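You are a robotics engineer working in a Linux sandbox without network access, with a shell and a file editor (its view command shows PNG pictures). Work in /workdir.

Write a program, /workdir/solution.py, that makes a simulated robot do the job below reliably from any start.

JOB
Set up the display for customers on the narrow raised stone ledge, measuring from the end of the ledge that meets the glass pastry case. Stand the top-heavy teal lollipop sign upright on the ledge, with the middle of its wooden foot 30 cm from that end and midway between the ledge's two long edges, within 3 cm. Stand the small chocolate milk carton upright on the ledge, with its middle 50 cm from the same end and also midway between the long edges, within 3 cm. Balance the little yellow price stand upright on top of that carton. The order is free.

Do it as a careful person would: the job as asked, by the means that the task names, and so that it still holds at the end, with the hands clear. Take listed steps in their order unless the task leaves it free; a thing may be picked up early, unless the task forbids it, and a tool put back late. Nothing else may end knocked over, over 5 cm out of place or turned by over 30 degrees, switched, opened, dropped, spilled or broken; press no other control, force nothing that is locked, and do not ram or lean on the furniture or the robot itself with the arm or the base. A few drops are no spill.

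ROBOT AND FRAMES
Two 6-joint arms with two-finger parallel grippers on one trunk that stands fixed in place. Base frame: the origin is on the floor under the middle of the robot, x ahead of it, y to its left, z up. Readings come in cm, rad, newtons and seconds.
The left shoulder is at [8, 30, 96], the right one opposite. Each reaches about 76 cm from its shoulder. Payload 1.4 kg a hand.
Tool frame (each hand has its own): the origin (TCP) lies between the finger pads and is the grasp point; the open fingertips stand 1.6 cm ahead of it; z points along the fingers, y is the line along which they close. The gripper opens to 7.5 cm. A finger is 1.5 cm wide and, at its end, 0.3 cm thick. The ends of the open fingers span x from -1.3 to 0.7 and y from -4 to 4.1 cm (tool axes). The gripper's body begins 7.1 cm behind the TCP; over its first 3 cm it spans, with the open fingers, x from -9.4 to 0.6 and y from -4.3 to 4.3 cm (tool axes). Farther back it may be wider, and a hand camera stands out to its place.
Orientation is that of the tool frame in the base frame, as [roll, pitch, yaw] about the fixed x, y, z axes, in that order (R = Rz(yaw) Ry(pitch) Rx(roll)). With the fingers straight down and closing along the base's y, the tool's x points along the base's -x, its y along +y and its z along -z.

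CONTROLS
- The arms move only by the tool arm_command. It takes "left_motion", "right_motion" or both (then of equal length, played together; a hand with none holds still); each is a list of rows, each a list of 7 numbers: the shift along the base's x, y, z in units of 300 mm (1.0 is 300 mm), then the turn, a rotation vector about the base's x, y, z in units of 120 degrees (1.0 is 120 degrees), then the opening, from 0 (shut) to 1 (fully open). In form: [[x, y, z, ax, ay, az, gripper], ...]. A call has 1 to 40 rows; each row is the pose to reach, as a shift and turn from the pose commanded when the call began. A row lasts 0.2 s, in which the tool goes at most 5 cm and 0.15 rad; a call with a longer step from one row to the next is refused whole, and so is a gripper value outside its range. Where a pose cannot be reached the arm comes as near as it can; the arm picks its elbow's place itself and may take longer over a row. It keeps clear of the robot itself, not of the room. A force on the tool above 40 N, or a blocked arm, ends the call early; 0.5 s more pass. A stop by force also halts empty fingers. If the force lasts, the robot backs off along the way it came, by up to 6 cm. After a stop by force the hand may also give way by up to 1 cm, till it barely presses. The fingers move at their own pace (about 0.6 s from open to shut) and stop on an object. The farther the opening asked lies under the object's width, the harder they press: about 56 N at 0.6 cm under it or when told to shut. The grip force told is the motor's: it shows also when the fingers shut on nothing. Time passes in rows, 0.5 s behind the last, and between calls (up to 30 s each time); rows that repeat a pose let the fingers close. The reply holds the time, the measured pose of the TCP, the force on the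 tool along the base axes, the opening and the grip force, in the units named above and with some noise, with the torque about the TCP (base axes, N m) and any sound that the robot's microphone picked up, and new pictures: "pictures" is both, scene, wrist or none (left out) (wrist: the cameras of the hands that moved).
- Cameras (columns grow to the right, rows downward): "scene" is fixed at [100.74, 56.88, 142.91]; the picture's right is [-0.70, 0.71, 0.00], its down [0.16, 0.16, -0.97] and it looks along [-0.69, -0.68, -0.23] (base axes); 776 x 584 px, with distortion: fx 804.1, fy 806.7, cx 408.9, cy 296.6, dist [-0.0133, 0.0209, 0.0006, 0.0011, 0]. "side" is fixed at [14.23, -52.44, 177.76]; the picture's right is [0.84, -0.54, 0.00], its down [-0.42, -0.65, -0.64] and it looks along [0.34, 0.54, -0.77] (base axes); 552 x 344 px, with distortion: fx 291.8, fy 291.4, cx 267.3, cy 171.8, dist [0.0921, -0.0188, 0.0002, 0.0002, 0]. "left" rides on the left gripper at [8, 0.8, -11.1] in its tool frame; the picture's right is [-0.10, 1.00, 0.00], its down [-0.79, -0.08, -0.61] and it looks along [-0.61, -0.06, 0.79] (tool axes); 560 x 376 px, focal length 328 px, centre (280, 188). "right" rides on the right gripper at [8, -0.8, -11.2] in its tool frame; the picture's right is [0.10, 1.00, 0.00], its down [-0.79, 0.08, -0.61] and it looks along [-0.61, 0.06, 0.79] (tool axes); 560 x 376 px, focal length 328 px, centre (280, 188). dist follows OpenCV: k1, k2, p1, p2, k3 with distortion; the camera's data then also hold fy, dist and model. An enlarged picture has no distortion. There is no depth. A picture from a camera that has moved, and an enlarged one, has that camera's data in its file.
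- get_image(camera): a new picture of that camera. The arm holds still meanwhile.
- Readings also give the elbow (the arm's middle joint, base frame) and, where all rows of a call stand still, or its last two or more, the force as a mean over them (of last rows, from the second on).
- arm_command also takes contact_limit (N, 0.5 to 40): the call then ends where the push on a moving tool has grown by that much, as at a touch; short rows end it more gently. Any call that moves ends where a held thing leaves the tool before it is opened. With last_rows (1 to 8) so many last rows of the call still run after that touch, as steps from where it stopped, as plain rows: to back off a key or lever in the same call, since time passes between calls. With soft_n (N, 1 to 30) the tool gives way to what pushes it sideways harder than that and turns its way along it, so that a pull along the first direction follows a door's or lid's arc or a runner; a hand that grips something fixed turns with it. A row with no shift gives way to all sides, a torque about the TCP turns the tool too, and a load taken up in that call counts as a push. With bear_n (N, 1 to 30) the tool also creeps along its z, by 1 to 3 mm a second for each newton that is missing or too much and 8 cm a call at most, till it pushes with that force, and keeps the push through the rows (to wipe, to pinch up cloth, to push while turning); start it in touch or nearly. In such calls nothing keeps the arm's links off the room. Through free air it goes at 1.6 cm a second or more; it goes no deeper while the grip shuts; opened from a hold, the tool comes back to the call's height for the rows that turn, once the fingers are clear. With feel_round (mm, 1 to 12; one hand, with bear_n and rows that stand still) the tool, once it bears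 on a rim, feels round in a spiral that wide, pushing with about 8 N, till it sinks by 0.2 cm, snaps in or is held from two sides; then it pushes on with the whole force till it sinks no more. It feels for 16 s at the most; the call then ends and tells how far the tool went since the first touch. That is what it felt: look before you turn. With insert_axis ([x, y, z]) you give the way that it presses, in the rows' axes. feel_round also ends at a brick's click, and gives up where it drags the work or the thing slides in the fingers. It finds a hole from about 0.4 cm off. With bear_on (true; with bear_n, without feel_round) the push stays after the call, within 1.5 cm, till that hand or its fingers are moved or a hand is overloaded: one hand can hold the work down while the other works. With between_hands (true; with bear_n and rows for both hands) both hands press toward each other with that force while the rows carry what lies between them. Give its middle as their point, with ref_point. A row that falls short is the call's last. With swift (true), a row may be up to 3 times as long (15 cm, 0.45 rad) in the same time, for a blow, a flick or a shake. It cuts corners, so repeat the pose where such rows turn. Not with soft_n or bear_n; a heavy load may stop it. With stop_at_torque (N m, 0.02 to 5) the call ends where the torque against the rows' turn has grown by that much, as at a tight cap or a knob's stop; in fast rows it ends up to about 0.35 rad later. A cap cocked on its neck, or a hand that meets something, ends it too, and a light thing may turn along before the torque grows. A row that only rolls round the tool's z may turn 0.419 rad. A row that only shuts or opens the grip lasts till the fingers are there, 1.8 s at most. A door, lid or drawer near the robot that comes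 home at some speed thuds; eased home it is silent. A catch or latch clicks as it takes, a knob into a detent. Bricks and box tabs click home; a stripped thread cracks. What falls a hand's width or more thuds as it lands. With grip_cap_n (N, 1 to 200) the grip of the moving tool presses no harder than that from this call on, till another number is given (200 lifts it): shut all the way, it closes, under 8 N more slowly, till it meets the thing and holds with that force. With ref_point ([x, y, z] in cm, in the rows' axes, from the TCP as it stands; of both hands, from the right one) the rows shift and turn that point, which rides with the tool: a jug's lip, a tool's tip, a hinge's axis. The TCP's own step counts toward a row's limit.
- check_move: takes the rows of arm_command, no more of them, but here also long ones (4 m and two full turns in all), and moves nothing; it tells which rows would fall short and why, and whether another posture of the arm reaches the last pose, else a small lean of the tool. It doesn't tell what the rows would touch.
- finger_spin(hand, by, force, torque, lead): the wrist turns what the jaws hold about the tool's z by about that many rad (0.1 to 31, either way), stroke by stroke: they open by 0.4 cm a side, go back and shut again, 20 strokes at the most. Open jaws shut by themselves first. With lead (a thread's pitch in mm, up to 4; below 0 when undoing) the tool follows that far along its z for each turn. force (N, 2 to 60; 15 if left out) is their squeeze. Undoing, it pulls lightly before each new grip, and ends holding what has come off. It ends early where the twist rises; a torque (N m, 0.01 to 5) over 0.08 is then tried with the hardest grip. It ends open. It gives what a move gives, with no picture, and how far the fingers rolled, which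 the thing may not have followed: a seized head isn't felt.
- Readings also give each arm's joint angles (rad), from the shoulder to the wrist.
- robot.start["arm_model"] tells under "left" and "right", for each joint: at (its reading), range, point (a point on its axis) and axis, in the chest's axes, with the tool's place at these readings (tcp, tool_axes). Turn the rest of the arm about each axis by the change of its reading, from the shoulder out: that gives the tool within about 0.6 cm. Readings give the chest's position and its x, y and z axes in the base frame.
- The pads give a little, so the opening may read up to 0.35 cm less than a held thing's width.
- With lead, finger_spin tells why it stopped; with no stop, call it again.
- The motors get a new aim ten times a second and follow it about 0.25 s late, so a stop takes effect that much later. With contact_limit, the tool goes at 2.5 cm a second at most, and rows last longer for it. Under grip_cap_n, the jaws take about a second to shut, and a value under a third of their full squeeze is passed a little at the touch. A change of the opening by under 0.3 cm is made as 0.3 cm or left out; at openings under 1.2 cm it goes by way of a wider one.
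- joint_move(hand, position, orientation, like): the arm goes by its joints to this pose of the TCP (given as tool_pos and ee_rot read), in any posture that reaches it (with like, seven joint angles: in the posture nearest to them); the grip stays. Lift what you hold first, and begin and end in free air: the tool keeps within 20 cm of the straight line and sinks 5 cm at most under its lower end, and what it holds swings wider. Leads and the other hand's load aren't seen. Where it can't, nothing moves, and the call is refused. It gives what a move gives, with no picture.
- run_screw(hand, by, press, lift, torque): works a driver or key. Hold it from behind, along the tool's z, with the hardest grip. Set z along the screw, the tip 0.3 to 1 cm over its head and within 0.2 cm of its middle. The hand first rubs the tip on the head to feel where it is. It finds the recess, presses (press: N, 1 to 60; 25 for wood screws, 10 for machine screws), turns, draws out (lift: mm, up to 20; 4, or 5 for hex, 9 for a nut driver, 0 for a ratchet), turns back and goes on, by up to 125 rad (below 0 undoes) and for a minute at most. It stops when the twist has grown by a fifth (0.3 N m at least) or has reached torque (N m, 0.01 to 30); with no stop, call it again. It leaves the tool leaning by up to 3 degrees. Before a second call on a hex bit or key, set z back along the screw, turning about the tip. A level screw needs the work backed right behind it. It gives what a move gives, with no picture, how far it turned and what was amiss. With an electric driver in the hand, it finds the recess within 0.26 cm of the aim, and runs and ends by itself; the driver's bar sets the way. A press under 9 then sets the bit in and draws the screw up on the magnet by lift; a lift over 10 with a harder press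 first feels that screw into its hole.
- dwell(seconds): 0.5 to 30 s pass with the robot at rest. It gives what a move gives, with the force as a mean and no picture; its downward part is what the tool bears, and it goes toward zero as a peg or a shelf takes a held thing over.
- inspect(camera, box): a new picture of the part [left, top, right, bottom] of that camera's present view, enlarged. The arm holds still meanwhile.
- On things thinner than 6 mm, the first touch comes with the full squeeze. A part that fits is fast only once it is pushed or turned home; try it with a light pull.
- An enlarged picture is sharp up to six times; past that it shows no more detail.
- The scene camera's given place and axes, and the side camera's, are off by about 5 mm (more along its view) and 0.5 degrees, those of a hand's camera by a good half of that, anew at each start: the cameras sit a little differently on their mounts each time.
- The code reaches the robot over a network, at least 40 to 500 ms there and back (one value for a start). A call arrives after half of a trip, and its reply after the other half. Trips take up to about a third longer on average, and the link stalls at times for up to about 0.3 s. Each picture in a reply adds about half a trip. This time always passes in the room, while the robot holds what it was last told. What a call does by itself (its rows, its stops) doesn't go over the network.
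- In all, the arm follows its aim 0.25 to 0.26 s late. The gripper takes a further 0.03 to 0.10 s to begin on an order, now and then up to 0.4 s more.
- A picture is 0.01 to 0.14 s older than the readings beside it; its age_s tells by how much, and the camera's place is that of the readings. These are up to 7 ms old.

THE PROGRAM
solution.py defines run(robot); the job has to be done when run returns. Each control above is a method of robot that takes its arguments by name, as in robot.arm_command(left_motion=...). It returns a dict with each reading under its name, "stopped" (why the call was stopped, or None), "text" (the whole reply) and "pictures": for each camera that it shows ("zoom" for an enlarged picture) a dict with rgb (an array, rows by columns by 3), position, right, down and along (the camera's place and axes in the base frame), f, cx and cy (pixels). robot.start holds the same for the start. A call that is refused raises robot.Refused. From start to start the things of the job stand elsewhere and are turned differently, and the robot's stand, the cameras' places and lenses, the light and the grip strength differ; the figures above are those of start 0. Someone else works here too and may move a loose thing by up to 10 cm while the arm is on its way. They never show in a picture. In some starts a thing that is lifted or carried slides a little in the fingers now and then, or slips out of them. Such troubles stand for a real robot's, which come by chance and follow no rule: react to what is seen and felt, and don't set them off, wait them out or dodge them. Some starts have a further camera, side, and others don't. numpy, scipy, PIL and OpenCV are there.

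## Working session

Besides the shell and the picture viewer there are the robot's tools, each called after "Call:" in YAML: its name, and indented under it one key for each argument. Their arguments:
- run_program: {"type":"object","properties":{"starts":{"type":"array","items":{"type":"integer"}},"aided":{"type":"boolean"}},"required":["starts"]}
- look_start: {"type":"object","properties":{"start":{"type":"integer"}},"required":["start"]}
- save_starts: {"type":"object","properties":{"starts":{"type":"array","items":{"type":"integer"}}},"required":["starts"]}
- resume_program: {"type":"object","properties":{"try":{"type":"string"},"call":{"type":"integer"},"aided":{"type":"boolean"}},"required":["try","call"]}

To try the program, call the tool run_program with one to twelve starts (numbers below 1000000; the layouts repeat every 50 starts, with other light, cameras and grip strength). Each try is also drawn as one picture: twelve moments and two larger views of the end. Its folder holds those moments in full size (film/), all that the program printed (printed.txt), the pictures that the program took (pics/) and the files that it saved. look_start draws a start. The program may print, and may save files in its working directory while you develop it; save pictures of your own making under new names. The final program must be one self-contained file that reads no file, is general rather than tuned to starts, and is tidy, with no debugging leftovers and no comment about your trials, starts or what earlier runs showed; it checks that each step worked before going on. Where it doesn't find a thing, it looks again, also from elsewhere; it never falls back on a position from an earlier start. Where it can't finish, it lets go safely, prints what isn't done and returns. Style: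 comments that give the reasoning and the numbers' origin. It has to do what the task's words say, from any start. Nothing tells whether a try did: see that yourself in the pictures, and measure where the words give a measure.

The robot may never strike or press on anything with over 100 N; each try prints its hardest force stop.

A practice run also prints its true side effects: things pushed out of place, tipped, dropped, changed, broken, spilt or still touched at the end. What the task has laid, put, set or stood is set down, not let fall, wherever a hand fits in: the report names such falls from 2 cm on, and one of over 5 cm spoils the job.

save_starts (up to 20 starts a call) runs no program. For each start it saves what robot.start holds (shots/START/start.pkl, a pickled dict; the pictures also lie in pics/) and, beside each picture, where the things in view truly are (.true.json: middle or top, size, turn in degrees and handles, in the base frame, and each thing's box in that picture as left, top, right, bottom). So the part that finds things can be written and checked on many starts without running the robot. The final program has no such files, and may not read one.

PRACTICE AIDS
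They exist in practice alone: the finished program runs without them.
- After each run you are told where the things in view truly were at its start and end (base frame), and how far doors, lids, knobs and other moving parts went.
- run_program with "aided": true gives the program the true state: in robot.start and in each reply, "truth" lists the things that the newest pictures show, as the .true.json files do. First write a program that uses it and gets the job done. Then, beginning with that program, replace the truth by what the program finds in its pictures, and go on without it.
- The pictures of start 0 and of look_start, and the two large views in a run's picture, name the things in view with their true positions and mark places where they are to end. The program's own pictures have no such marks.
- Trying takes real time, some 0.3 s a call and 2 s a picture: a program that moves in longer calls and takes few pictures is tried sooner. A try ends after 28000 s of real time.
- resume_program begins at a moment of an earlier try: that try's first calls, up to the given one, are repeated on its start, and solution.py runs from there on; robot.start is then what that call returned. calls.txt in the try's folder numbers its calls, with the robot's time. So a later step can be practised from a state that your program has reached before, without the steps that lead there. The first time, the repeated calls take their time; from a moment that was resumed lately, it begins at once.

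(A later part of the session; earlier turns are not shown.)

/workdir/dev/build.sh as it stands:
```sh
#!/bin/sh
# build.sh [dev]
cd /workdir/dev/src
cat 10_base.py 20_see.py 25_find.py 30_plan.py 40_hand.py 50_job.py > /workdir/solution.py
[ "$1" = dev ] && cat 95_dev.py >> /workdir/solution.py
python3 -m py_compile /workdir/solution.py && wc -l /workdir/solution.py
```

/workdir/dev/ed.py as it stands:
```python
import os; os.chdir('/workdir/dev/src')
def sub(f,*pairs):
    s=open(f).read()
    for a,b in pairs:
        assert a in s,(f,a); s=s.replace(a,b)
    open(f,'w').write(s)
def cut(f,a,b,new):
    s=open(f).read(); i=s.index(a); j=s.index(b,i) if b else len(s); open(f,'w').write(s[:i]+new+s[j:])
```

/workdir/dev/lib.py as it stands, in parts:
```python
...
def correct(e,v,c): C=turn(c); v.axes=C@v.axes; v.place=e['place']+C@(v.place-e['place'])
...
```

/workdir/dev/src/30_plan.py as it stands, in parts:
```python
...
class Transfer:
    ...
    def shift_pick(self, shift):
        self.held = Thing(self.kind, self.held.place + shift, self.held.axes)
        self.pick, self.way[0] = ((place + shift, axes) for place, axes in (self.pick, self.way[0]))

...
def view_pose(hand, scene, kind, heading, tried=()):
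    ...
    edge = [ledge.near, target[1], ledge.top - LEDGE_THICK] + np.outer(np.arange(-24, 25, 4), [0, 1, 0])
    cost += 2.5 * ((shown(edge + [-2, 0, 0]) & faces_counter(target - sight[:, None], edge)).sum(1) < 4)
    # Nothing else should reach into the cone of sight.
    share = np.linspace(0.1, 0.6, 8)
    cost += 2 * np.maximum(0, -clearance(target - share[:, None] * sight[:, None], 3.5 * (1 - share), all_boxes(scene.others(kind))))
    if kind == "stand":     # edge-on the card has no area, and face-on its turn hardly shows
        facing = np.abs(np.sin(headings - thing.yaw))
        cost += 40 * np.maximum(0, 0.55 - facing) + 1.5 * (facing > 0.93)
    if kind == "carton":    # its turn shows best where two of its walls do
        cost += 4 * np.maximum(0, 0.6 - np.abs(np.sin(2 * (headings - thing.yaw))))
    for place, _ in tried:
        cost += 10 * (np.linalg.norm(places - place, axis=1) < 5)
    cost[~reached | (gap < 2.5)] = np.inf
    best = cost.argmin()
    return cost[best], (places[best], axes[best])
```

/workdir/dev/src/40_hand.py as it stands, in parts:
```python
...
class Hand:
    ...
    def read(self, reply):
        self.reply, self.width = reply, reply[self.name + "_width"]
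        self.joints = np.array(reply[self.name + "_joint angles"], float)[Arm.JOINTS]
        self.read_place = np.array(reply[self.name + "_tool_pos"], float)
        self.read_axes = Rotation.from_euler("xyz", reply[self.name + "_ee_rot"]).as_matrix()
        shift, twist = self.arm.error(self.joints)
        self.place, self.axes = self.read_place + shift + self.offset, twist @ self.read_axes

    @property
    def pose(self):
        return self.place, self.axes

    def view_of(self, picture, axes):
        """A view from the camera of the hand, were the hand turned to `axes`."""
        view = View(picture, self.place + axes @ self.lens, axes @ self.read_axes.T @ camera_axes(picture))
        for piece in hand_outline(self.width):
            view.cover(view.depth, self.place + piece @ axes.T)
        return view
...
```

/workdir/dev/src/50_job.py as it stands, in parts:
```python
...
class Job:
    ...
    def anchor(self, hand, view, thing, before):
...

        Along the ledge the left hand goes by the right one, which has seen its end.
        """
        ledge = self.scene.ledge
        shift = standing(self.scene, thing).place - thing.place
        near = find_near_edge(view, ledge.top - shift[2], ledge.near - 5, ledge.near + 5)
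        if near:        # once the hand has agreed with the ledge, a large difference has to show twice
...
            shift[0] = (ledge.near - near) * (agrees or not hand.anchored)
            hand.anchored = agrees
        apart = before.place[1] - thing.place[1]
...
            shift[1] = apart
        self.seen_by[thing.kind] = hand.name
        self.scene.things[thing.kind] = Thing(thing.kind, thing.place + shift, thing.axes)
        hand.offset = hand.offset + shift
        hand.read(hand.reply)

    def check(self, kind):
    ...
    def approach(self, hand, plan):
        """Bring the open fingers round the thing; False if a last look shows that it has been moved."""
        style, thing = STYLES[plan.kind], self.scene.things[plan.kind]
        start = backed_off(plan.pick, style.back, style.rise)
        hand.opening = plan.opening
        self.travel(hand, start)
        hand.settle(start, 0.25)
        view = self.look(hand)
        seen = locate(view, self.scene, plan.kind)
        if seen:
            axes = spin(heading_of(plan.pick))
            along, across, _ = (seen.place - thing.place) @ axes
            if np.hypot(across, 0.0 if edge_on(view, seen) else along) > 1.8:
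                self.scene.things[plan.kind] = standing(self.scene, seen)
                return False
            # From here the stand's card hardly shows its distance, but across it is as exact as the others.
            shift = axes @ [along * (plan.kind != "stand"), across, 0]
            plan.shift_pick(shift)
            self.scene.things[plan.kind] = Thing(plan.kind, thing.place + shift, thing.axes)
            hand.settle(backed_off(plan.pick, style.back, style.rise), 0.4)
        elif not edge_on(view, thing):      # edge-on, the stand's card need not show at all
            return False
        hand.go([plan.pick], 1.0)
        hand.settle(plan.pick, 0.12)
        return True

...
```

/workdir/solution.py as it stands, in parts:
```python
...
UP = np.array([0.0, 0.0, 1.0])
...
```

View /workdir/dev/m1.png

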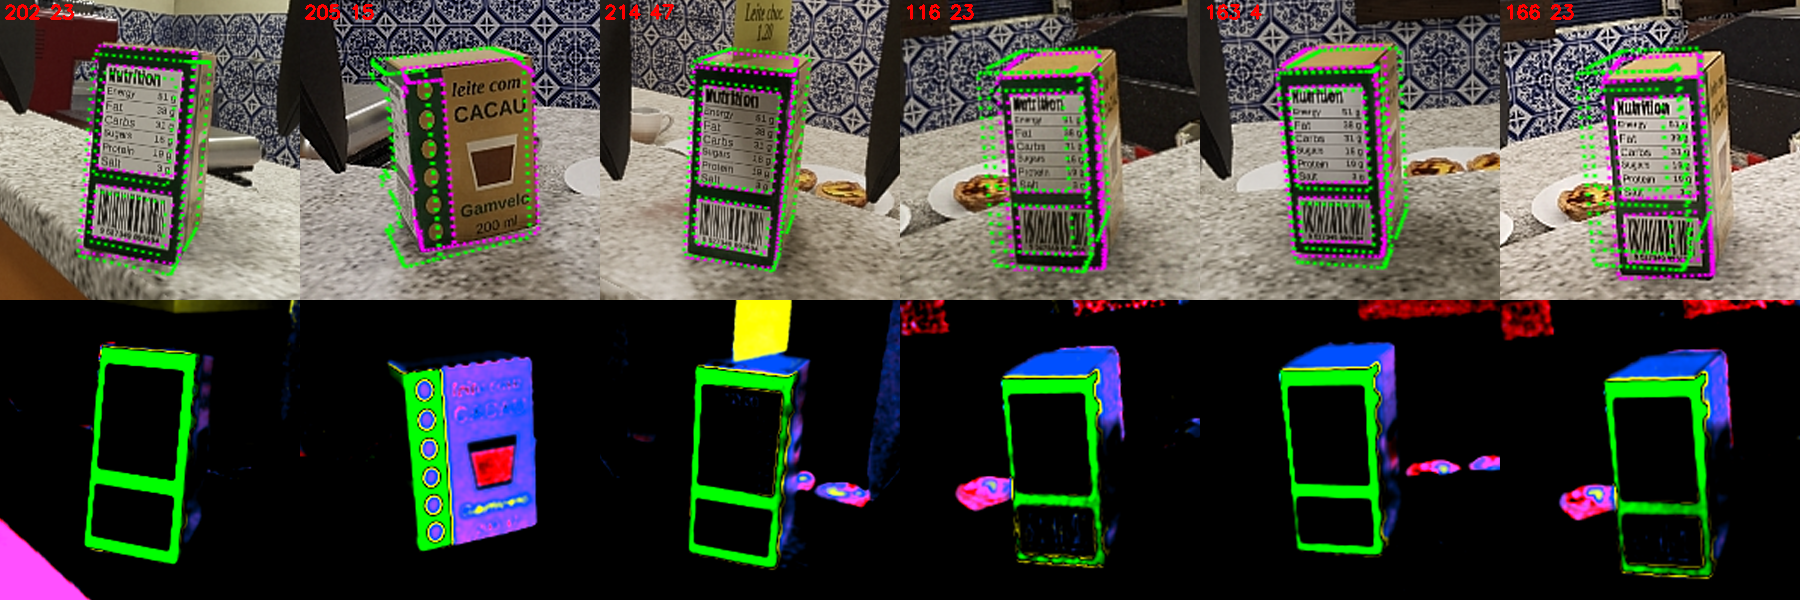

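```bash
cd /workdir/dev; cat > e12.py <<'E'
from ed import *
sub('30_plan.py',("""    if kind == "carton":    # its turn shows best where two of its walls do
        cost += 4 * np.maximum(0, 0.6 - ""","""    if kind == "carton":    # its turn shows where two walls do, and within 30 degrees of edge-on a wall is all gloss
        cost += 4 * np.maximum(0, 0.87 - """))
sub('50_job.py',("            along, across, _ = (seen.place - thing.place) @ axes\n","            along, across, up = (seen.place - thing.place) @ axes\n"),
("""            plan.shift_pick(shift)
""","""            plan.shift_pick(shift)
            if plan.kind != "stand":        # a height that is off by more than the look's own error is the hand's
                hand.correct((np.clip(up, -0.4, 0.4) - np.clip(up, -1.5, 1.5)) * UP)
"""),("""        hand.offset = hand.offset + shift
        hand.read(hand.reply)
""","""        hand.correct(shift)
"""))
sub('40_hand.py',("""    @property
    def pose(self):""","""    def correct(self, shift):
        \"\"\"Take note that the hand truly is so far from where it was thought to be.\"\"\"
        self.offset = self.offset + shift
        self.read(self.reply)

    @property
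    def pose(self):"""))
E
python3 e12.py; ./build.sh; mkdir -p old/c5b; cp src/* old/c5b; awk 'length>120 {print FILENAME": "FNR": "length}' src/[1-5]*.py | tr '\n' ';'; python3 -m pyflakes ../solution.py 2>&1 | head; sed -n 1,300p src/50_job.py
```

```text
1435 /workdir/solution.py
src/20_see.py: 53: 124;src/25_find.py: 17: 124;src/25_find.py: 97: 131;src/25_find.py: 167: 136;src/25_find.py: 169: 124;src/25_find.py: 183: 124;src/25_find.py: 207: 124;src/25_find.py: 227: 124;src/25_find.py: 237: 125;src/25_find.py: 249: 124;src/25_find.py: 259: 137;src/25_find.py: 271: 121;src/25_find.py: 280: 131;src/30_plan.py: 29: 127;src/30_plan.py: 94: 130;src/30_plan.py: 110: 127;src/30_plan.py: 130: 124;src/30_plan.py: 141: 122;src/30_plan.py: 151: 126;src/30_plan.py: 157: 121;src/30_plan.py: 179: 125;src/30_plan.py: 197: 124;src/30_plan.py: 198: 125;src/30_plan.py: 200: 128;src/30_plan.py: 263: 127;src/30_plan.py: 272: 134;src/30_plan.py: 295: 133;src/30_plan.py: 296: 126;src/30_plan.py: 309: 133;src/40_hand.py: 112: 121;src/40_hand.py: 128: 122;src/50_job.py: 83: 122;src/50_job.py: 113: 126;src/50_job.py: 129: 122;src/50_job.py: 193: 124;
python3.13: No module named pyflakes


# ----------------------------------------------------------------------------
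# The job
# ----------------------------------------------------------------------------
class Job:
    # Where along y each hand looks at the ledge from, and with which heading (degrees). A view takes in
    # about 55 cm of it. If something is not found, the next round looks from elsewhere.
    SURVEYS = [{"right": [(-48, 0), (-18, 0)], "left": [(11, 0), (36, 0)]},
               {"right": [(-40, -15), (-26, 20), (-4, 25)], "left": [(4, -25), (24, -20), (46, 10)]},
               {"right": [(-54, -10), (-34, 0), (-22, -15)], "left": [(22, 15), (32, 25), (38, -12)]}]

    def __init__(self, robot):
        self.robot = robot
        self.hands = {name: Hand(robot, name) for name in ("right", "left")}
        self.arms = {name: hand.arm for name, hand in self.hands.items()}
        self.scene = None
        self.lost = True        # whether the scene has to be surveyed
        self.seen_by = {}       # the hand that last measured each thing from close by

    def obstacles(self):
        return self.scene.ledge.boxes() + all_boxes(self.scene.things.values()) if self.scene else []

    def look(self, hand):
        return hand.look(self.scene.things.values() if self.scene else ())

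    def park(self, hand):
        if np.linalg.norm(hand.place - hand.arm.park[0]) > 3:
            hand.go(free_route(hand.arm, hand.pose, hand.arm.park, hand.opening, self.obstacles()))

    def travel(self, hand, pose):
        for other in self.hands.values():
            if other is not hand:
                self.park(other)
        hand.go(free_route(hand.arm, hand.pose, pose, hand.opening, self.obstacles()))

    def raise_hands(self):
        """The hands start below the ledge: draw them back from its overhang, then go up."""
        for hand in self.hands.values():
            x, y, z = hand.place
            hand.go([(np.array([min(x, 26), y, z]), hand.axes),
                     (np.array([min(x, 26), y, max(z, 100)]), tool_axes(0, np.radians(80))), hand.arm.park])

    # ---- Looking ----

    def survey(self):
        """Find the ledge and the three things, with the fingers shut so that they hide less."""
        views = []
        for stations in self.SURVEYS:
            for name, hand in self.hands.items():
                self.park(hand)
                hand.opening = 0.0
                for y, heading in stations[name]:
                    self.travel(hand, (np.array([29.0, y, 114.0]), tool_axes(np.radians(heading), np.radians(50))))
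                    views.append(self.look(hand))
            ledge = self.scene.ledge if self.scene else find_ledge(views)
            if ledge:
                scene = Scene(ledge, {})
                for kind in STYLES:     # the largest first, as they may hide the smaller
                    thing = locate_anywhere(views, scene, kind)
                    scene = scene.with_thing(thing) if thing else scene
                if len(scene.things) == len(STYLES):
                    self.scene, self.lost, self.seen_by = scene, False, {}
                    return
        raise Stuck("not found standing on the ledge: " + ", ".join(kind for kind in STYLES if kind not in scene.things)
                    if ledge else "the ledge was not found")

    def examine(self, hand, kind, heading):
        """Measure a thing from close by, from another side if need be."""
        tried = []
        while len(tried) < 4:
            cost, pose = view_pose(hand, self.scene, kind, heading, tried)
            if np.isinf(cost):
                break
            hand.opening = FULL_OPENING
            self.travel(hand, pose)
            view, before = self.look(hand), self.scene.things[kind]
            thing = locate(view, self.scene, kind)
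            if kind == "stand":         # its card is too small for the plain picture
                sharp = hand.enlarge(view, (thing or before).place + STYLES[kind].middle * UP, 7.0)
                thing = locate(sharp, self.scene.with_thing(thing or before), kind, reach=2.0)
            tried.append(pose)
            if thing and abs(standing(self.scene, thing).place[2] - thing.place[2]) < 2.5:     # else it stands on nothing
                # A thing seen far aside, or a card seen nearly edge-on, only tells where to look next.
                self.scene.things[kind] = standing(self.scene, thing)
                if not edge_on(view, thing) and np.linalg.norm(thing.place - before.place) < 4:
                    return self.anchor(hand, view, thing, before)
                self.seen_by.pop(kind, None)
        raise Upset(f"the {kind} is not where it was")

    def anchor(self, hand, view, thing, before):
        """Each arm's readings are off in their own way, so both go by the ledge's top and its near edge.

        Along the ledge the left hand goes by the right one, which has seen its end.
        """
        ledge = self.scene.ledge
        shift = standing(self.scene, thing).place - thing.place
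        near = find_near_edge(view, ledge.top - shift[2], ledge.near - 5, ledge.near + 5)
        if near:        # once the hand has agreed with the ledge, a large difference has to show twice
            agrees = abs(ledge.near - near) < 1.5
            shift[0] = (ledge.near - near) * (agrees or not hand.anchored)
            hand.anchored = agrees
        apart = before.place[1] - thing.place[1]
        if hand.name == "left" and self.seen_by.get(thing.kind) == "right" and abs(apart) < 2.5:    # else it was moved
            shift[1] = apart
        self.seen_by[thing.kind] = hand.name
        self.scene.things[thing.kind] = Thing(thing.kind, thing.place + shift, thing.axes)
        hand.correct(shift)

    def check(self, kind):
        """Examine a thing with the hand that gets the better view of it."""
        def cost(hand):
            return view_pose(hand, self.scene, kind, 0.0)[0] + np.linalg.norm(hand.place - self.scene.things[kind].place) / 20
        self.examine(min(self.hands.values(), key=cost), kind, 0.0)

    # ---- Moving a thing ----

    def review(self, plan):
        """The plan made anew from the working hand's own looks; None if it no longer serves."""
        hand, kind = self.hands[plan.hand], plan.kind
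        final = np.allclose(plan.result.place, self.scene.goal(kind))
        for other in self.scene.others(kind):
            near = min(np.linalg.norm((other.place - place)[:2]) for place, _ in (plan.pick, plan.put)) < 12
            if near and view_pose(hand, self.scene, other.kind, 0.0)[0] < 15:       # dearer views show too little
                self.examine(hand, other.kind, 0.0)
        self.examine(hand, kind, heading_of(plan.pick))
        goal = self.scene.goal(kind) if final else plan.result.place
        new = plan_transfer({hand.name: hand.arm}, self.scene, kind, goal, heading_of(plan.put) + LEEWAY)
        if new and new.cost < plan.cost + EASY and not (final and kind in self.scene.with_thing(new.result).open_steps()):
            return new
        return None

    def approach(self, hand, plan):
        """Bring the open fingers round the thing; False if a last look shows that it has been moved."""
        style, thing = STYLES[plan.kind], self.scene.things[plan.kind]
        start = backed_off(plan.pick, style.back, style.rise)
        hand.opening = plan.opening
        self.travel(hand, start)
        hand.settle(start, 0.25)
        view = self.look(hand)
        seen = locate(view, self.scene, plan.kind)
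        if seen:
            axes = spin(heading_of(plan.pick))
            along, across, up = (seen.place - thing.place) @ axes
            if np.hypot(across, 0.0 if edge_on(view, seen) else along) > 1.8:
                self.scene.things[plan.kind] = standing(self.scene, seen)
                return False
            # From here the stand's card hardly shows its distance, but across it is as exact as the others.
            shift = axes @ [along * (plan.kind != "stand"), across, 0]
            plan.shift_pick(shift)
            if plan.kind != "stand":        # a height that is off by more than the look's own error is the hand's
                hand.correct((np.clip(up, -0.4, 0.4) - np.clip(up, -1.5, 1.5)) * UP)
            self.scene.things[plan.kind] = Thing(plan.kind, thing.place + shift, thing.axes)
            hand.settle(backed_off(plan.pick, style.back, style.rise), 0.4)
        elif not edge_on(view, thing):      # edge-on, the stand's card need not show at all
            return False
        hand.go([plan.pick], 1.0)
        hand.settle(plan.pick, 0.12)
        return True

    def grip(self, hand, plan):
        """Close on the thing, slowly over the last centimetre; False if the width is not the thing's."""
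        hand.jaws(min(plan.width + 1.2, plan.opening), grip_cap_n=STYLES[plan.kind].force)
        hand.jaws(0.0, rows=6)
        return holds(hand, plan)

    def load_slid(self, hand, plan):
        """Look how the load sits in the fingers, and tell whether that has changed."""
        expected = plan.held.carried(plan.pick, hand.pose)
        view = hand.look(self.scene.others(plan.kind) + [expected])
        if plan.kind == "stand":        # it is edge-on to the camera, and rights itself on being set down
            return False
        grip = hand.place, hand.seen_axes
        expected = plan.held.carried(plan.pick, grip)
        seen = fit_held(view, self.scene.ledge, expected, grip)
        if seen is None:
            return False
        # The fit errs by up to 1 cm and 7 degrees, so less than that is not taken for a slide or a swing.
        swung = seen.axes[:, 2] @ expected.axes[:, 2] < np.cos(np.radians(10))
        slid = swung or expected.place[2] - seen.place[2] > 1.2 or np.linalg.norm(expected.place - seen.place) > 2.0
        if slid:
            plan.held = Thing(plan.kind, seen.place, seen.axes if swung else expected.axes).carried(grip, plan.pick)
        return slid

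    def set_down(self, hand, plan, goal):
        """Lower the load on to `goal`, the thing as it is to stand with its tool pose; False if it finds no support."""
        put = upright_pose(hand.arm, self.scene, plan, goal)
        hover = put[0] + 1.8 * UP, put[1]
        hand.go([hover], 0.6)
        hand.settle(hover, 0.2)
        if not holds(hand, plan):
            raise Upset("it left the fingers")
        return hand.lower_until_touch(put[0][2], min(put[0][2], goal[1][0][2]) - 1.3)      # in case the slide was misjudged

    def carry(self, hand, plan):
        """Lift the gripped thing and stand it on its goal, or else where it was."""
        source = self.scene.things[plan.kind], plan.pick
        hand.go([plan.way[0]], 0.8)
        hand.settle(plan.way[0], 0.4)
        if self.load_slid(hand, plan):
            print(f"The {plan.kind} has slid in the fingers; setting it down to take it afresh.")
        else:
            hand.go([plan.way[1]], 1.5)
            self.load_slid(hand, plan)
            if self.set_down(hand, plan, (plan.result, plan.put)):
                return
            print(f"Nothing is under the {plan.kind}; taking it back.")
            hand.go(plan.way[::-1], 1.5)
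        self.set_down(hand, plan, source)

    def let_go(self, hand, plan):
        """Open and back straight out, also if a stop cuts that short once."""
        style = STYLES[plan.kind]
        clear = backed_off(hand.pose, style.back, style.rise)
        for _ in range(2):
            with suppress(Upset):
                hand.release(plan.opening)
                return hand.go([clear], 1.0)
        raise Stuck(f"the {hand.name} hand does not come free")

    def transfer(self, plan):
        hand, kind = self.hands[plan.hand], plan.kind
        self.seen_by.pop(kind, None)
        if not self.approach(hand, plan):
            return
        unloaded = hand.arm.bias, hand.doubt
        try:
            if self.grip(hand, plan):
                hand.doubt = hand.doubt + Hand.SAG * (kind != "stand")
                self.carry(hand, plan)
                self.scene.things[kind] = standing(self.scene, plan.held.carried(plan.pick, hand.pose))
        except Upset as upset:
            print(f"While moving the {kind}: {upset}.")
            self.scene.things[kind] = standing(self.scene, plan.held.carried(plan.pick, hand.pose))
            if holds(hand, plan):
                height = self.scene.ledge.top + plan.pick[0][2] - plan.held.place[2]
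                hand.lower_until_touch(height, height - 1.3)
        finally:
            self.let_go(hand, plan)
            hand.arm.bias, hand.doubt = unloaded
            hand.read(hand.reply)
        self.check(kind)

    # ---- The whole ----

    def step(self):
        """Do the next move; True once fresh looks have shown everything in its place."""
        if self.lost:
            self.survey()
            for kind in ("carton", "stand", "sign"):
                self.check(kind)
        if not self.scene.open_steps():
            for kind in reversed(STYLES):
                self.check(kind)
            return not self.scene.open_steps()
        plan = next_transfer(self.arms, self.scene)
        if plan is None:
            raise Upset("there is no safe grip for the next step")
        plan = self.review(plan)
        if plan:
            self.transfer(plan)
        return False

    def work(self):
        self.raise_hands()
        upsets = 0
        for _ in range(20):     # an undisturbed job takes five
            try:
                if self.step():
                    return
            except (Upset, self.robot.Refused) as upset:
                self.lost, upsets = True, upsets + 1
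                if upsets > 4:
                    raise
                print(f"Looking again: {upset}.")
        raise Stuck("too many attempts failed")


def holds(hand, plan):
    """Whether the fingers stand as far apart as the thing is wide. The stand may be held by its foot, too."""
    return 0.03 < hand.width < 1.5 if plan.kind == "stand" else abs(hand.width - plan.width) < 0.5


def run(robot):
    job = Job(robot)
    try:
        job.work()
        print("The sign, the carton and the price stand are in place.")
    except (Stuck, Upset, robot.Refused) as trouble:
        steps = job.scene.open_steps() if job.scene else list(STYLES)
        print(f"Stopped, since {trouble}. Not done: {', '.join(steps) or 'the last check'}.")
    for hand in job.hands.values():
        try:
            job.park(hand)
        except (Upset, robot.Refused) as trouble:
            print(f"Not parked: {trouble}.")
```

```bash
cd /workdir/dev; cat build.sh; wc -l src/*.py; cat src/10_base.py src/20_see.py
```

```text
#!/bin/sh
# build.sh [dev]
cd /workdir/dev/src
cat 10_base.py 20_see.py 25_find.py 30_plan.py 40_hand.py 50_job.py > /workdir/solution.py
[ "$1" = dev ] && cat 95_dev.py >> /workdir/solution.py
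python3 -m py_compile /workdir/solution.py && wc -l /workdir/solution.py
  215 src/10_base.py
  145 src/20_see.py
  308 src/25_find.py
  319 src/30_plan.py
  152 src/40_hand.py
  296 src/50_job.py
   90 src/90_aided.py
   99 src/95_dev.py
   21 src/96_exp.py
 1645 total
from contextlib import suppress
from itertools import product

import cv2
import numpy as np
from scipy.spatial.transform import Rotation

# ----------------------------------------------------------------------------
# Measures (cm). Sizes of the things and the counter were measured on enlarged
# pictures; where anything stands is always taken from the cameras.
# ----------------------------------------------------------------------------
GOAL_FROM_END = {"sign": 30.0, "carton": 50.0}      # from the job's words
LEDGE_WIDTH, LEDGE_THICK = 14.0, 2.5
LEDGE_HEIGHT = 104.5     # over the floor
FRONT_SETBACK = 8.3      # the orange front lies so far behind the ledge's near edge
END_OVERHANG = 0.4       # and the stone ends so far beyond the orange front
CARTON_HEIGHT = 8.5
FULL_OPENING = 7.5

# Boxes (low corner, high corner) in a thing's own frame: origin in the middle
# of its foot, x along its long side, z up.
PARTS = {
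    "sign": [((-4.0, -3.2, 0.0), (4.0, 3.2, 0.6)),          # foot plate
             ((-1.8, -1.75, 0.6), (1.8, 1.75, 2.9)),        # block
             ((-0.5, -0.5, 2.9), (0.5, 0.5, 11.3)),         # round post
             ((-6.2, -0.5, 11.3), (6.2, 0.15, 24.9))],      # board, teal towards -y
    "carton": [((-3.0, -2.0, 0.0), (3.0, 2.0, CARTON_HEIGHT))],
    "stand": [((-3.4, -0.6, 0.0), (3.4, 0.6, 3.2))],
}
UP = np.array([0.0, 0.0, 1.0])


def turn(vector):
    """Rotation matrices of rotation vectors, for any leading shape."""
    vector = np.asarray(vector, float)
    matrices = Rotation.from_rotvec(vector.reshape(-1, 3)).as_matrix()
    return matrices.reshape(vector.shape[:-1] + (3, 3))


def turn_vector(matrix):
    vectors = Rotation.from_matrix(matrix.reshape(-1, 3, 3)).as_rotvec()
    return vectors.reshape(matrix.shape[:-2] + (3,))


def spin(yaw):
    return turn(np.multiply.outer(yaw, UP))


def flip(matrix):
    return np.swapaxes(matrix, -1, -2)


def apply(matrix, vector):
    return np.einsum("...ij,...j->...i", matrix, vector)


def unit(vectors):
    return vectors / np.linalg.norm(vectors, axis=-1, keepdims=True)


def wrap(angle, period=2 * np.pi):
    return (angle + period / 2) % period - period / 2


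def tool_axes(heading, dip):
    """Fingers pointing along `heading`, `dip` below level, and closing level."""
    level = np.array([[0.0, 0, 1], [0, 1, 0], [-1, 0, 0]])
    return spin(heading) @ turn(np.multiply.outer(dip, [0.0, 1, 0])) @ level


class Thing:
    """A thing's kind, the place of its foot's middle and its axes."""

    def __init__(self, kind, place, axes):
        self.kind, self.place, self.axes = kind, np.array(place, float), axes

    @property
    def yaw(self):
        return np.arctan2(self.axes[1, 0], self.axes[0, 0])

    def carried(self, first, second):
        """The thing after a tool that holds it has gone from one pose to another."""
        twist = second[1] @ first[1].T
        return Thing(self.kind, second[0] + twist @ (self.place - first[0]), twist @ self.axes)

    def boxes(self):
        """(centre, axes, half size) of each part."""
        return [(self.place + self.axes @ np.add(low, high) / 2, self.axes, np.subtract(high, low) / 2)
                for low, high in PARTS[self.kind]]


class Ledge:
    """The ledge runs along y: x of its near edge, y of its end, z of its top."""

    def __init__(self, near, end, top):
        self.near, self.end, self.top = near, end, top

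    def spot(self, from_end):
        return np.array([self.near + LEDGE_WIDTH / 2, self.end + from_end, self.top])

    def boxes(self):
        near, end, top = self.near, self.end, self.top
        spans = [((near, end, top - LEDGE_THICK), (near + LEDGE_WIDTH, end + 200, top)),
                 ((near + FRONT_SETBACK, end, 0), (near + 80, end + 200, top - 1)),    # counter and crockery
                 ((near + LEDGE_WIDTH + 4, end, 0), (near + 80, end + 200, top + 25)),  # till and machines
                 ((near - 2, end - 100, 0), (near + 80, end, top + 35))]                # pastry case
        return [(np.add(low, high) / 2, np.eye(3), np.subtract(high, low) / 2) for low, high in spans]


def all_boxes(things):
    return [box for thing in things for box in thing.boxes()]


def clearance(centres, radii, boxes):
    """Smallest gap between spheres (..., n, 3) and boxes, for each leading index."""
    gap = np.full(centres.shape[:-2], 99.0)
    for centre, axes, half in boxes:
        beyond = np.abs((centres - centre) @ axes) - half
        distance = np.linalg.norm(np.maximum(beyond, 0), axis=-1) + np.minimum(beyond.max(-1), 0)
        gap = np.minimum(gap, (distance - radii).min(-1))
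    return gap


def chain(start, end, count):
    return np.linspace(np.array(start, float), np.array(end, float), count)


def hand_spheres(opening):
    """The hand as spheres (x, y, z, radius) in the tool frame, from its data sheet and pictures."""
    rows = [chain((-1.5, 0, -11.3, 0.8), (7.5, 0, -12, 0.8), 7),        # camera rod
            chain((8.75, -0.9, -12.2, 1.85), (8.75, 0.9, -12.2, 1.85), 2),   # camera, on either side
            chain((-4.4, 0, -10, 3.2), (-4.4, 0, -17, 3.4), 3)]         # grip and roll motors
    for x in np.linspace(-8.2, -0.6, 4):                                # finger rails
        rows.append(chain((x, -3.4, -7.9, 1.6), (x, 3.4, -7.9, 1.6), 4))
    for side in (-1, 1):
        def finger(x, z, radius, out=0.0):
            return x, side * (opening / 2 + radius + out), z, radius
        rows += [chain(finger(0.4, 1.3, 0.3), finger(0.0, -5.6, 0.6), 9),       # lower edge
                 chain(finger(-1.0, 1.3, 0.3), finger(-3.6, -2.4, 0.6), 6),     # upper edge
                 chain(finger(-3.6, -2.4, 0.6), finger(-8.7, -5.9, 0.8), 6),
                 chain(finger(-0.5, -1.5, 0.5), finger(-0.4, -5.7, 1.0, 0.9), 5),   # outer rib
                 chain(finger(-0.4, -5.9, 1.0, 0.9), finger(-8.6, -6.0, 0.9, 0.9), 6)]
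    return np.vstack(rows)


class Arm:
    """Kinematics of one arm, for many postures at once."""

    JOINTS = [0, 1, 3, 4, 5, 6]     # the third of the seven readings is no joint
    # Kept from each joint's limits (rad). At the elbow, 0.4 leaves 1 cm of reach for corrections.
    RESERVE = np.array([0.1, 0.1, 0.4, 0.06, 0.15, 0.05])

    def __init__(self, model, chest):
        self.zero = np.array(model["at"])[self.JOINTS]
        self.limits = np.array(model["range"])[self.JOINTS]
        self.points = np.array(model["point"])[self.JOINTS] + chest
        self.axes = np.array(model["axis"])[self.JOINTS]
        self.axes /= np.linalg.norm(self.axes, axis=1, keepdims=True)
        self.tcp = np.array(model["tcp"]) + chest
        self.tool = Rotation.from_matrix(np.array(model["tool_axes"]).T).as_matrix()
        self.bias = np.zeros(6)     # how far each joint truly stands beyond its reading
        self.side = np.sign(self.points[0, 1])
        self.other = np.array([10, -32 * self.side, 118]), np.eye(3), np.array([17, 7, 22])     # the other arm, parked
        self.park = np.array([24, 32 * self.side, 114.0]), tool_axes(0, np.radians(46))

    def forward(self, joints):
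        """Tool place and axes, and each joint's point and axis."""
        axes, shift, points, directions = np.eye(3), np.zeros(joints.shape[:-1] + (3,)), [], []
        for i in range(6):
            point = apply(axes, self.points[i]) + shift
            axes = axes @ turn(np.multiply.outer(joints[..., i] + self.bias[i] - self.zero[i], self.axes[i]))
            shift = point - apply(axes, self.points[i])
            points.append(point)
            directions.append(apply(axes, self.axes[i]))
        return apply(axes, self.tcp) + shift, axes @ self.tool, np.stack(points, -2), np.stack(directions, -2)

    def jacobian(self, joints):
        place, axes, points, directions = self.forward(joints)
        return place, axes, flip(np.concatenate([np.cross(directions, place[..., None, :] - points), directions], -1))

    def error(self, joints):
        """Shift and turn that take the tool from where it is read to where it truly is."""
        (place, axes), (read_place, read_axes) = (self.forward(angles)[:2] for angles in (joints, joints - self.bias))
        return place - read_place, axes @ flip(read_axes)

    def inverse(self, place, axes, reserve=1.0):
        """Elbow-up joint angles for tool poses, and whether each pose is reached."""
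        place = np.asarray(place, float)
        joints = np.broadcast_to([0, 0.3, 1.2, 0.3, np.pi / 2, 0], place.shape[:-1] + (6,)).copy()
        wrist = place - apply(axes, [4.4, 0, 16.7]) - self.points[0]
        joints[..., 0] = np.arctan2(wrist[..., 1], wrist[..., 0]) * self.axes[0, 2]
        weight = np.array([1, 1, 1, 20, 20, 20.0])      # a radian counts as 20 cm
        low, high = self.limits[:, 0] + reserve * self.RESERVE, self.limits[:, 1] - reserve * self.RESERVE
        for _ in range(16):
            now, now_axes, jac = self.jacobian(joints)
            error = np.concatenate([place - now, turn_vector(axes @ flip(now_axes))], -1) * weight
            jac = jac * weight[:, None]
            step = np.linalg.solve(flip(jac) @ jac + 0.3 * np.eye(6), flip(jac) @ error[..., None])[..., 0]
            step *= np.minimum(1, 0.5 / (np.abs(step).max(-1, keepdims=True) + 1e-9))
            joints = np.clip(joints + step, low, high)
        return joints, np.linalg.norm(error, axis=-1) < 0.05

    def slack(self, joints):
        """How far the tightest joint is from its reserve (rad)."""
        return (np.minimum(joints - self.limits[:, 0], self.limits[:, 1] - joints) - self.RESERVE).min(-1)

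    def spheres(self, joints, extra):
        """Centres and radii of forearm, wrist and the tool-frame spheres `extra`."""
        place, axes, points, _ = self.forward(joints)
        elbow, pitch, motor = points[..., 2, :], points[..., 3, :], points[..., 4, :]
        wrist = place - apply(axes, [4.4, 0, 16.7])
        links = [elbow + (pitch - elbow) * share for share in np.linspace(0, 1, 6)]
        links += [(pitch + wrist) / 2, motor, wrist + 1.7 * (motor - wrist)]
        hand = place[..., None, :] + extra[:, :3] @ flip(axes)
        return np.concatenate([np.stack(links, -2), hand], -2), np.r_[np.full(len(links), 4.3), extra[:, 3]]


# ----------------------------------------------------------------------------
# Pictures
# ----------------------------------------------------------------------------
# In the plane of log(red/green) and log(blue/green), with the granite as the
# origin, each material keeps its direction; gloss only draws it towards the
# origin. Per colour: that direction and the half width of its window (degrees),
# and the distances from the origin over which its score rises from 0 to 1.
COLOURS = {"teal": (174, 24, 0.10, 0.35), "green": (-135, 34, 0.08, 0.30), "card": (-86, 14, 0.12, 0.40),
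           "ochre": (-64, 20, 0.16, 0.40), "wood": (-50, 18, 0.22, 0.50), "orange": (-62, 16, 0.55, 0.95)}
FAR = 999.0


def ramp(values, low, high):
    return np.clip((values - low) / (high - low), 0, 1)


def sample(image, pixels):
    """Values of a float picture at pixels of any leading shape; zero outside."""
    flat = pixels.reshape(-1, 2)
    padded = np.zeros(((len(flat) // 1024 + 1) * 1024, 2), np.float32)     # remap wants a modest 2-d grid
    padded[:len(flat)] = np.clip(flat, -9, 9999)
    values = cv2.remap(image, padded.reshape(-1, 1024, 2), None, cv2.INTER_LINEAR)
    return values.reshape((-1,) + image.shape[2:])[:len(flat)].reshape(pixels.shape[:-1] + image.shape[2:])


def corners(box):
    centre, axes, half = box
    return centre + (np.array(list(product((-1, 1), repeat=3))) * half) @ axes.T


def hand_outline(opening):
    """Convex pieces of the hand that its own camera sees, in the tool frame."""
    pieces = [np.array(list(product((0.6, -9.4), (-4.3, 4.3), (-6.2, -7.5))))]
    finger = np.array([[0.7, 0, 1.6], [0.7, 0.3, 1.6], [-1.3, 0, 1.6], [-1.3, 0.3, 1.6], [0.6, 0, -7.2],
                       [0.6, 2.3, -5.0], [0.6, 2.8, -6.3], [0.6, 2.6, -7.4], [-9.4, 0, -5.8], [-9.4, 2.6, -6.2]])
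    return pieces + [(finger + [0, opening / 2, 0]) * [1, side, 1] for side in (-1, 1)]


def camera_axes(picture):
    return Rotation.from_matrix(np.column_stack([picture[key] for key in ("right", "down", "along")])).as_matrix()


class View:
    """A hand camera's picture, with the camera's place and axes (columns: right, down, along)."""

    def __init__(self, picture, place, axes):
        self.rgb = np.ascontiguousarray(picture["rgb"], dtype=np.uint8)
        self.focal, self.centre = picture["f"], np.array([picture["cx"], picture["cy"]]) - 0.5
        self.place, self.axes = place, axes
        smooth = cv2.GaussianBlur(self.rgb.astype(np.float32), (0, 0), 0.9) + 4     # + 4 calms the darkest pixels
        self.light = cv2.GaussianBlur((self.rgb / np.float32(255)) ** 2, (0, 0), 0.7)      # edges blur evenly in this scale
        self.tint = np.log(smooth[..., ::2] / smooth[..., 1:2])
        self.depth = np.full(self.rgb.shape[:2], FAR, np.float32)      # how far each pixel's sight is free

    def white(self):
        """The granite's tint: the commonest one among the bright, pale pixels."""
        tints = self.tint[self.light[..., 1] > np.median(self.light[..., 1])]
        white = np.zeros(2)
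        for radius in (0.3, 0.15, 0.08):
            near = np.linalg.norm(tints - white, axis=1) < radius
            white = np.median(tints[near], axis=0) if near.any() else white
        return white

    def classify(self, white):
        red, blue = np.moveaxis(self.tint - np.float32(white), -1, 0)
        hue, strength = np.degrees(np.arctan2(blue, red)), np.hypot(red, blue)
        self.scores = {name: ramp(np.abs(wrap(hue - middle, 360)), width, 0.4 * width) * ramp(strength, pale, full)
                       for name, (middle, width, pale, full) in COLOURS.items()}
        self.warmth = np.clip(strength * np.cos(np.radians(hue - COLOURS["orange"][0])), -0.1, 0.9)

    def local(self, points):
        return (points - self.place) @ self.axes

    def project(self, points):
        local = self.local(points)
        return self.focal * local[..., :2] / np.maximum(local[..., 2:], 1.0) + self.centre

    def cover(self, depth, points, distance=0.0):
        """Mark in `depth` that the convex hull of `points` hides what lies beyond `distance`."""
        if self.local(points)[:, 2].max() > 1:
            mask = np.zeros(depth.shape, np.uint8)
            hull = cv2.convexHull(np.round(self.project(points)).astype(np.int32))
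            cv2.fillConvexPoly(mask, hull, 1)
            cv2.polylines(mask, [hull], True, 1, int(self.focal / 50))      # 0.6 degrees of margin
            depth[(mask > 0) & (depth > distance)] = distance

    def sight(self, ledge, others):
        """The free sight that the own hand, the ledge's front and other things leave."""
        depth = self.depth.copy()
        if self.place[2] < ledge.top + 1:
            ahead = self.place[1] + np.linspace(-40, 40, 81)
            front = np.array(list(product([ledge.near], ahead, (ledge.top, ledge.top - 20))))
            front = front[self.local(front)[:, 2] > 1]
            if len(front):
                self.cover(depth, front)
        for box in all_boxes(others):
            self.cover(depth, corners(box), self.local(box[0])[2] + 1.5)
        return depth

    def sees(self, depth, points):
        distance = self.local(points)[..., 2]
        return (distance > 2) & (sample(depth, self.project(points)) > np.minimum(distance, 200))


def straight_edges(view):
    """For each long straight edge: the normal of the plane of sight through it, its middle ray and its error (rad)."""
    grey = cv2.cvtColor(view.rgb, cv2.COLOR_RGB2GRAY)
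    warmth = np.clip(128 + 70 * (view.tint[..., 0] - view.tint[..., 1]), 0, 255).astype(np.uint8)
    found = [cv2.createLineSegmentDetector().detect(image)[0] for image in (grey, warmth)]
    ends = np.concatenate([lines.reshape(-1, 2, 2) for lines in found if lines is not None] + [np.zeros((1, 2, 2))])
    length = np.linalg.norm(ends[:, 1] - ends[:, 0], axis=1)
    along = ends[:, :1] + (ends[:, 1:] - ends[:, :1]) * np.linspace(0.1, 0.9, 5)[:, None]
    keep = (length > 18) & (sample(view.depth, along).min(1) > FAR - 1)
    rays = np.dstack([(ends[keep] - view.centre) / view.focal, np.ones((keep.sum(), 2))]) @ view.axes.T
    return unit(np.cross(rays[:, 0], rays[:, 1])), unit(rays.mean(1)), 0.002 + 0.25 / length[keep]


def level_by_edges(view, spread):
    """The small turn of the camera, and its covariance, that lines the room's edges up with x, y and z.

    The counter, tiles and shelves are square to the robot. `spread` is the covariance expected beforehand.
    """
    normals, middles, sigma = straight_edges(view)
    weight = np.linalg.inv(spread)

    def misfit(correction):
        turned, ahead = normals @ flip(turn(correction)), middles @ flip(turn(correction))
        return turned, turned / np.sqrt(np.maximum(1 - ahead ** 2, 0.1))

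    # The edges vote among random turns; the winner is polished by robust least squares.
    seeds = np.random.default_rng(0).multivariate_normal(np.zeros(3), 1.5 * spread, 1500)
    off = np.abs(misfit(seeds)[1]).min(-1)
    votes = (np.minimum(0.012 / sigma, 3) * np.exp(-0.5 * (off / np.hypot(sigma, 0.012)) ** 2)).sum(1)
    correction = seeds[np.argmax(votes - 0.5 * np.einsum("ni,ij,nj->n", seeds, weight, seeds))]
    for slack in (0.012, 0.008, 0.004, 0.002, 0, 0):
        turned, off = misfit(correction)
        rows, axis = np.arange(len(off)), np.abs(off).argmin(1)
        width = np.hypot(sigma, slack)
        trust = 1 / (1 + (off[rows, axis] / width / 2) ** 2) ** 2 / width ** 2
        jac = np.cross(turned, np.eye(3)[axis])
        normal = (jac.T * trust) @ jac + weight
        correction = correction - np.linalg.solve(normal, (jac.T * trust) @ turned[rows, axis] + weight @ correction)
    return correction, np.linalg.inv(normal)
```

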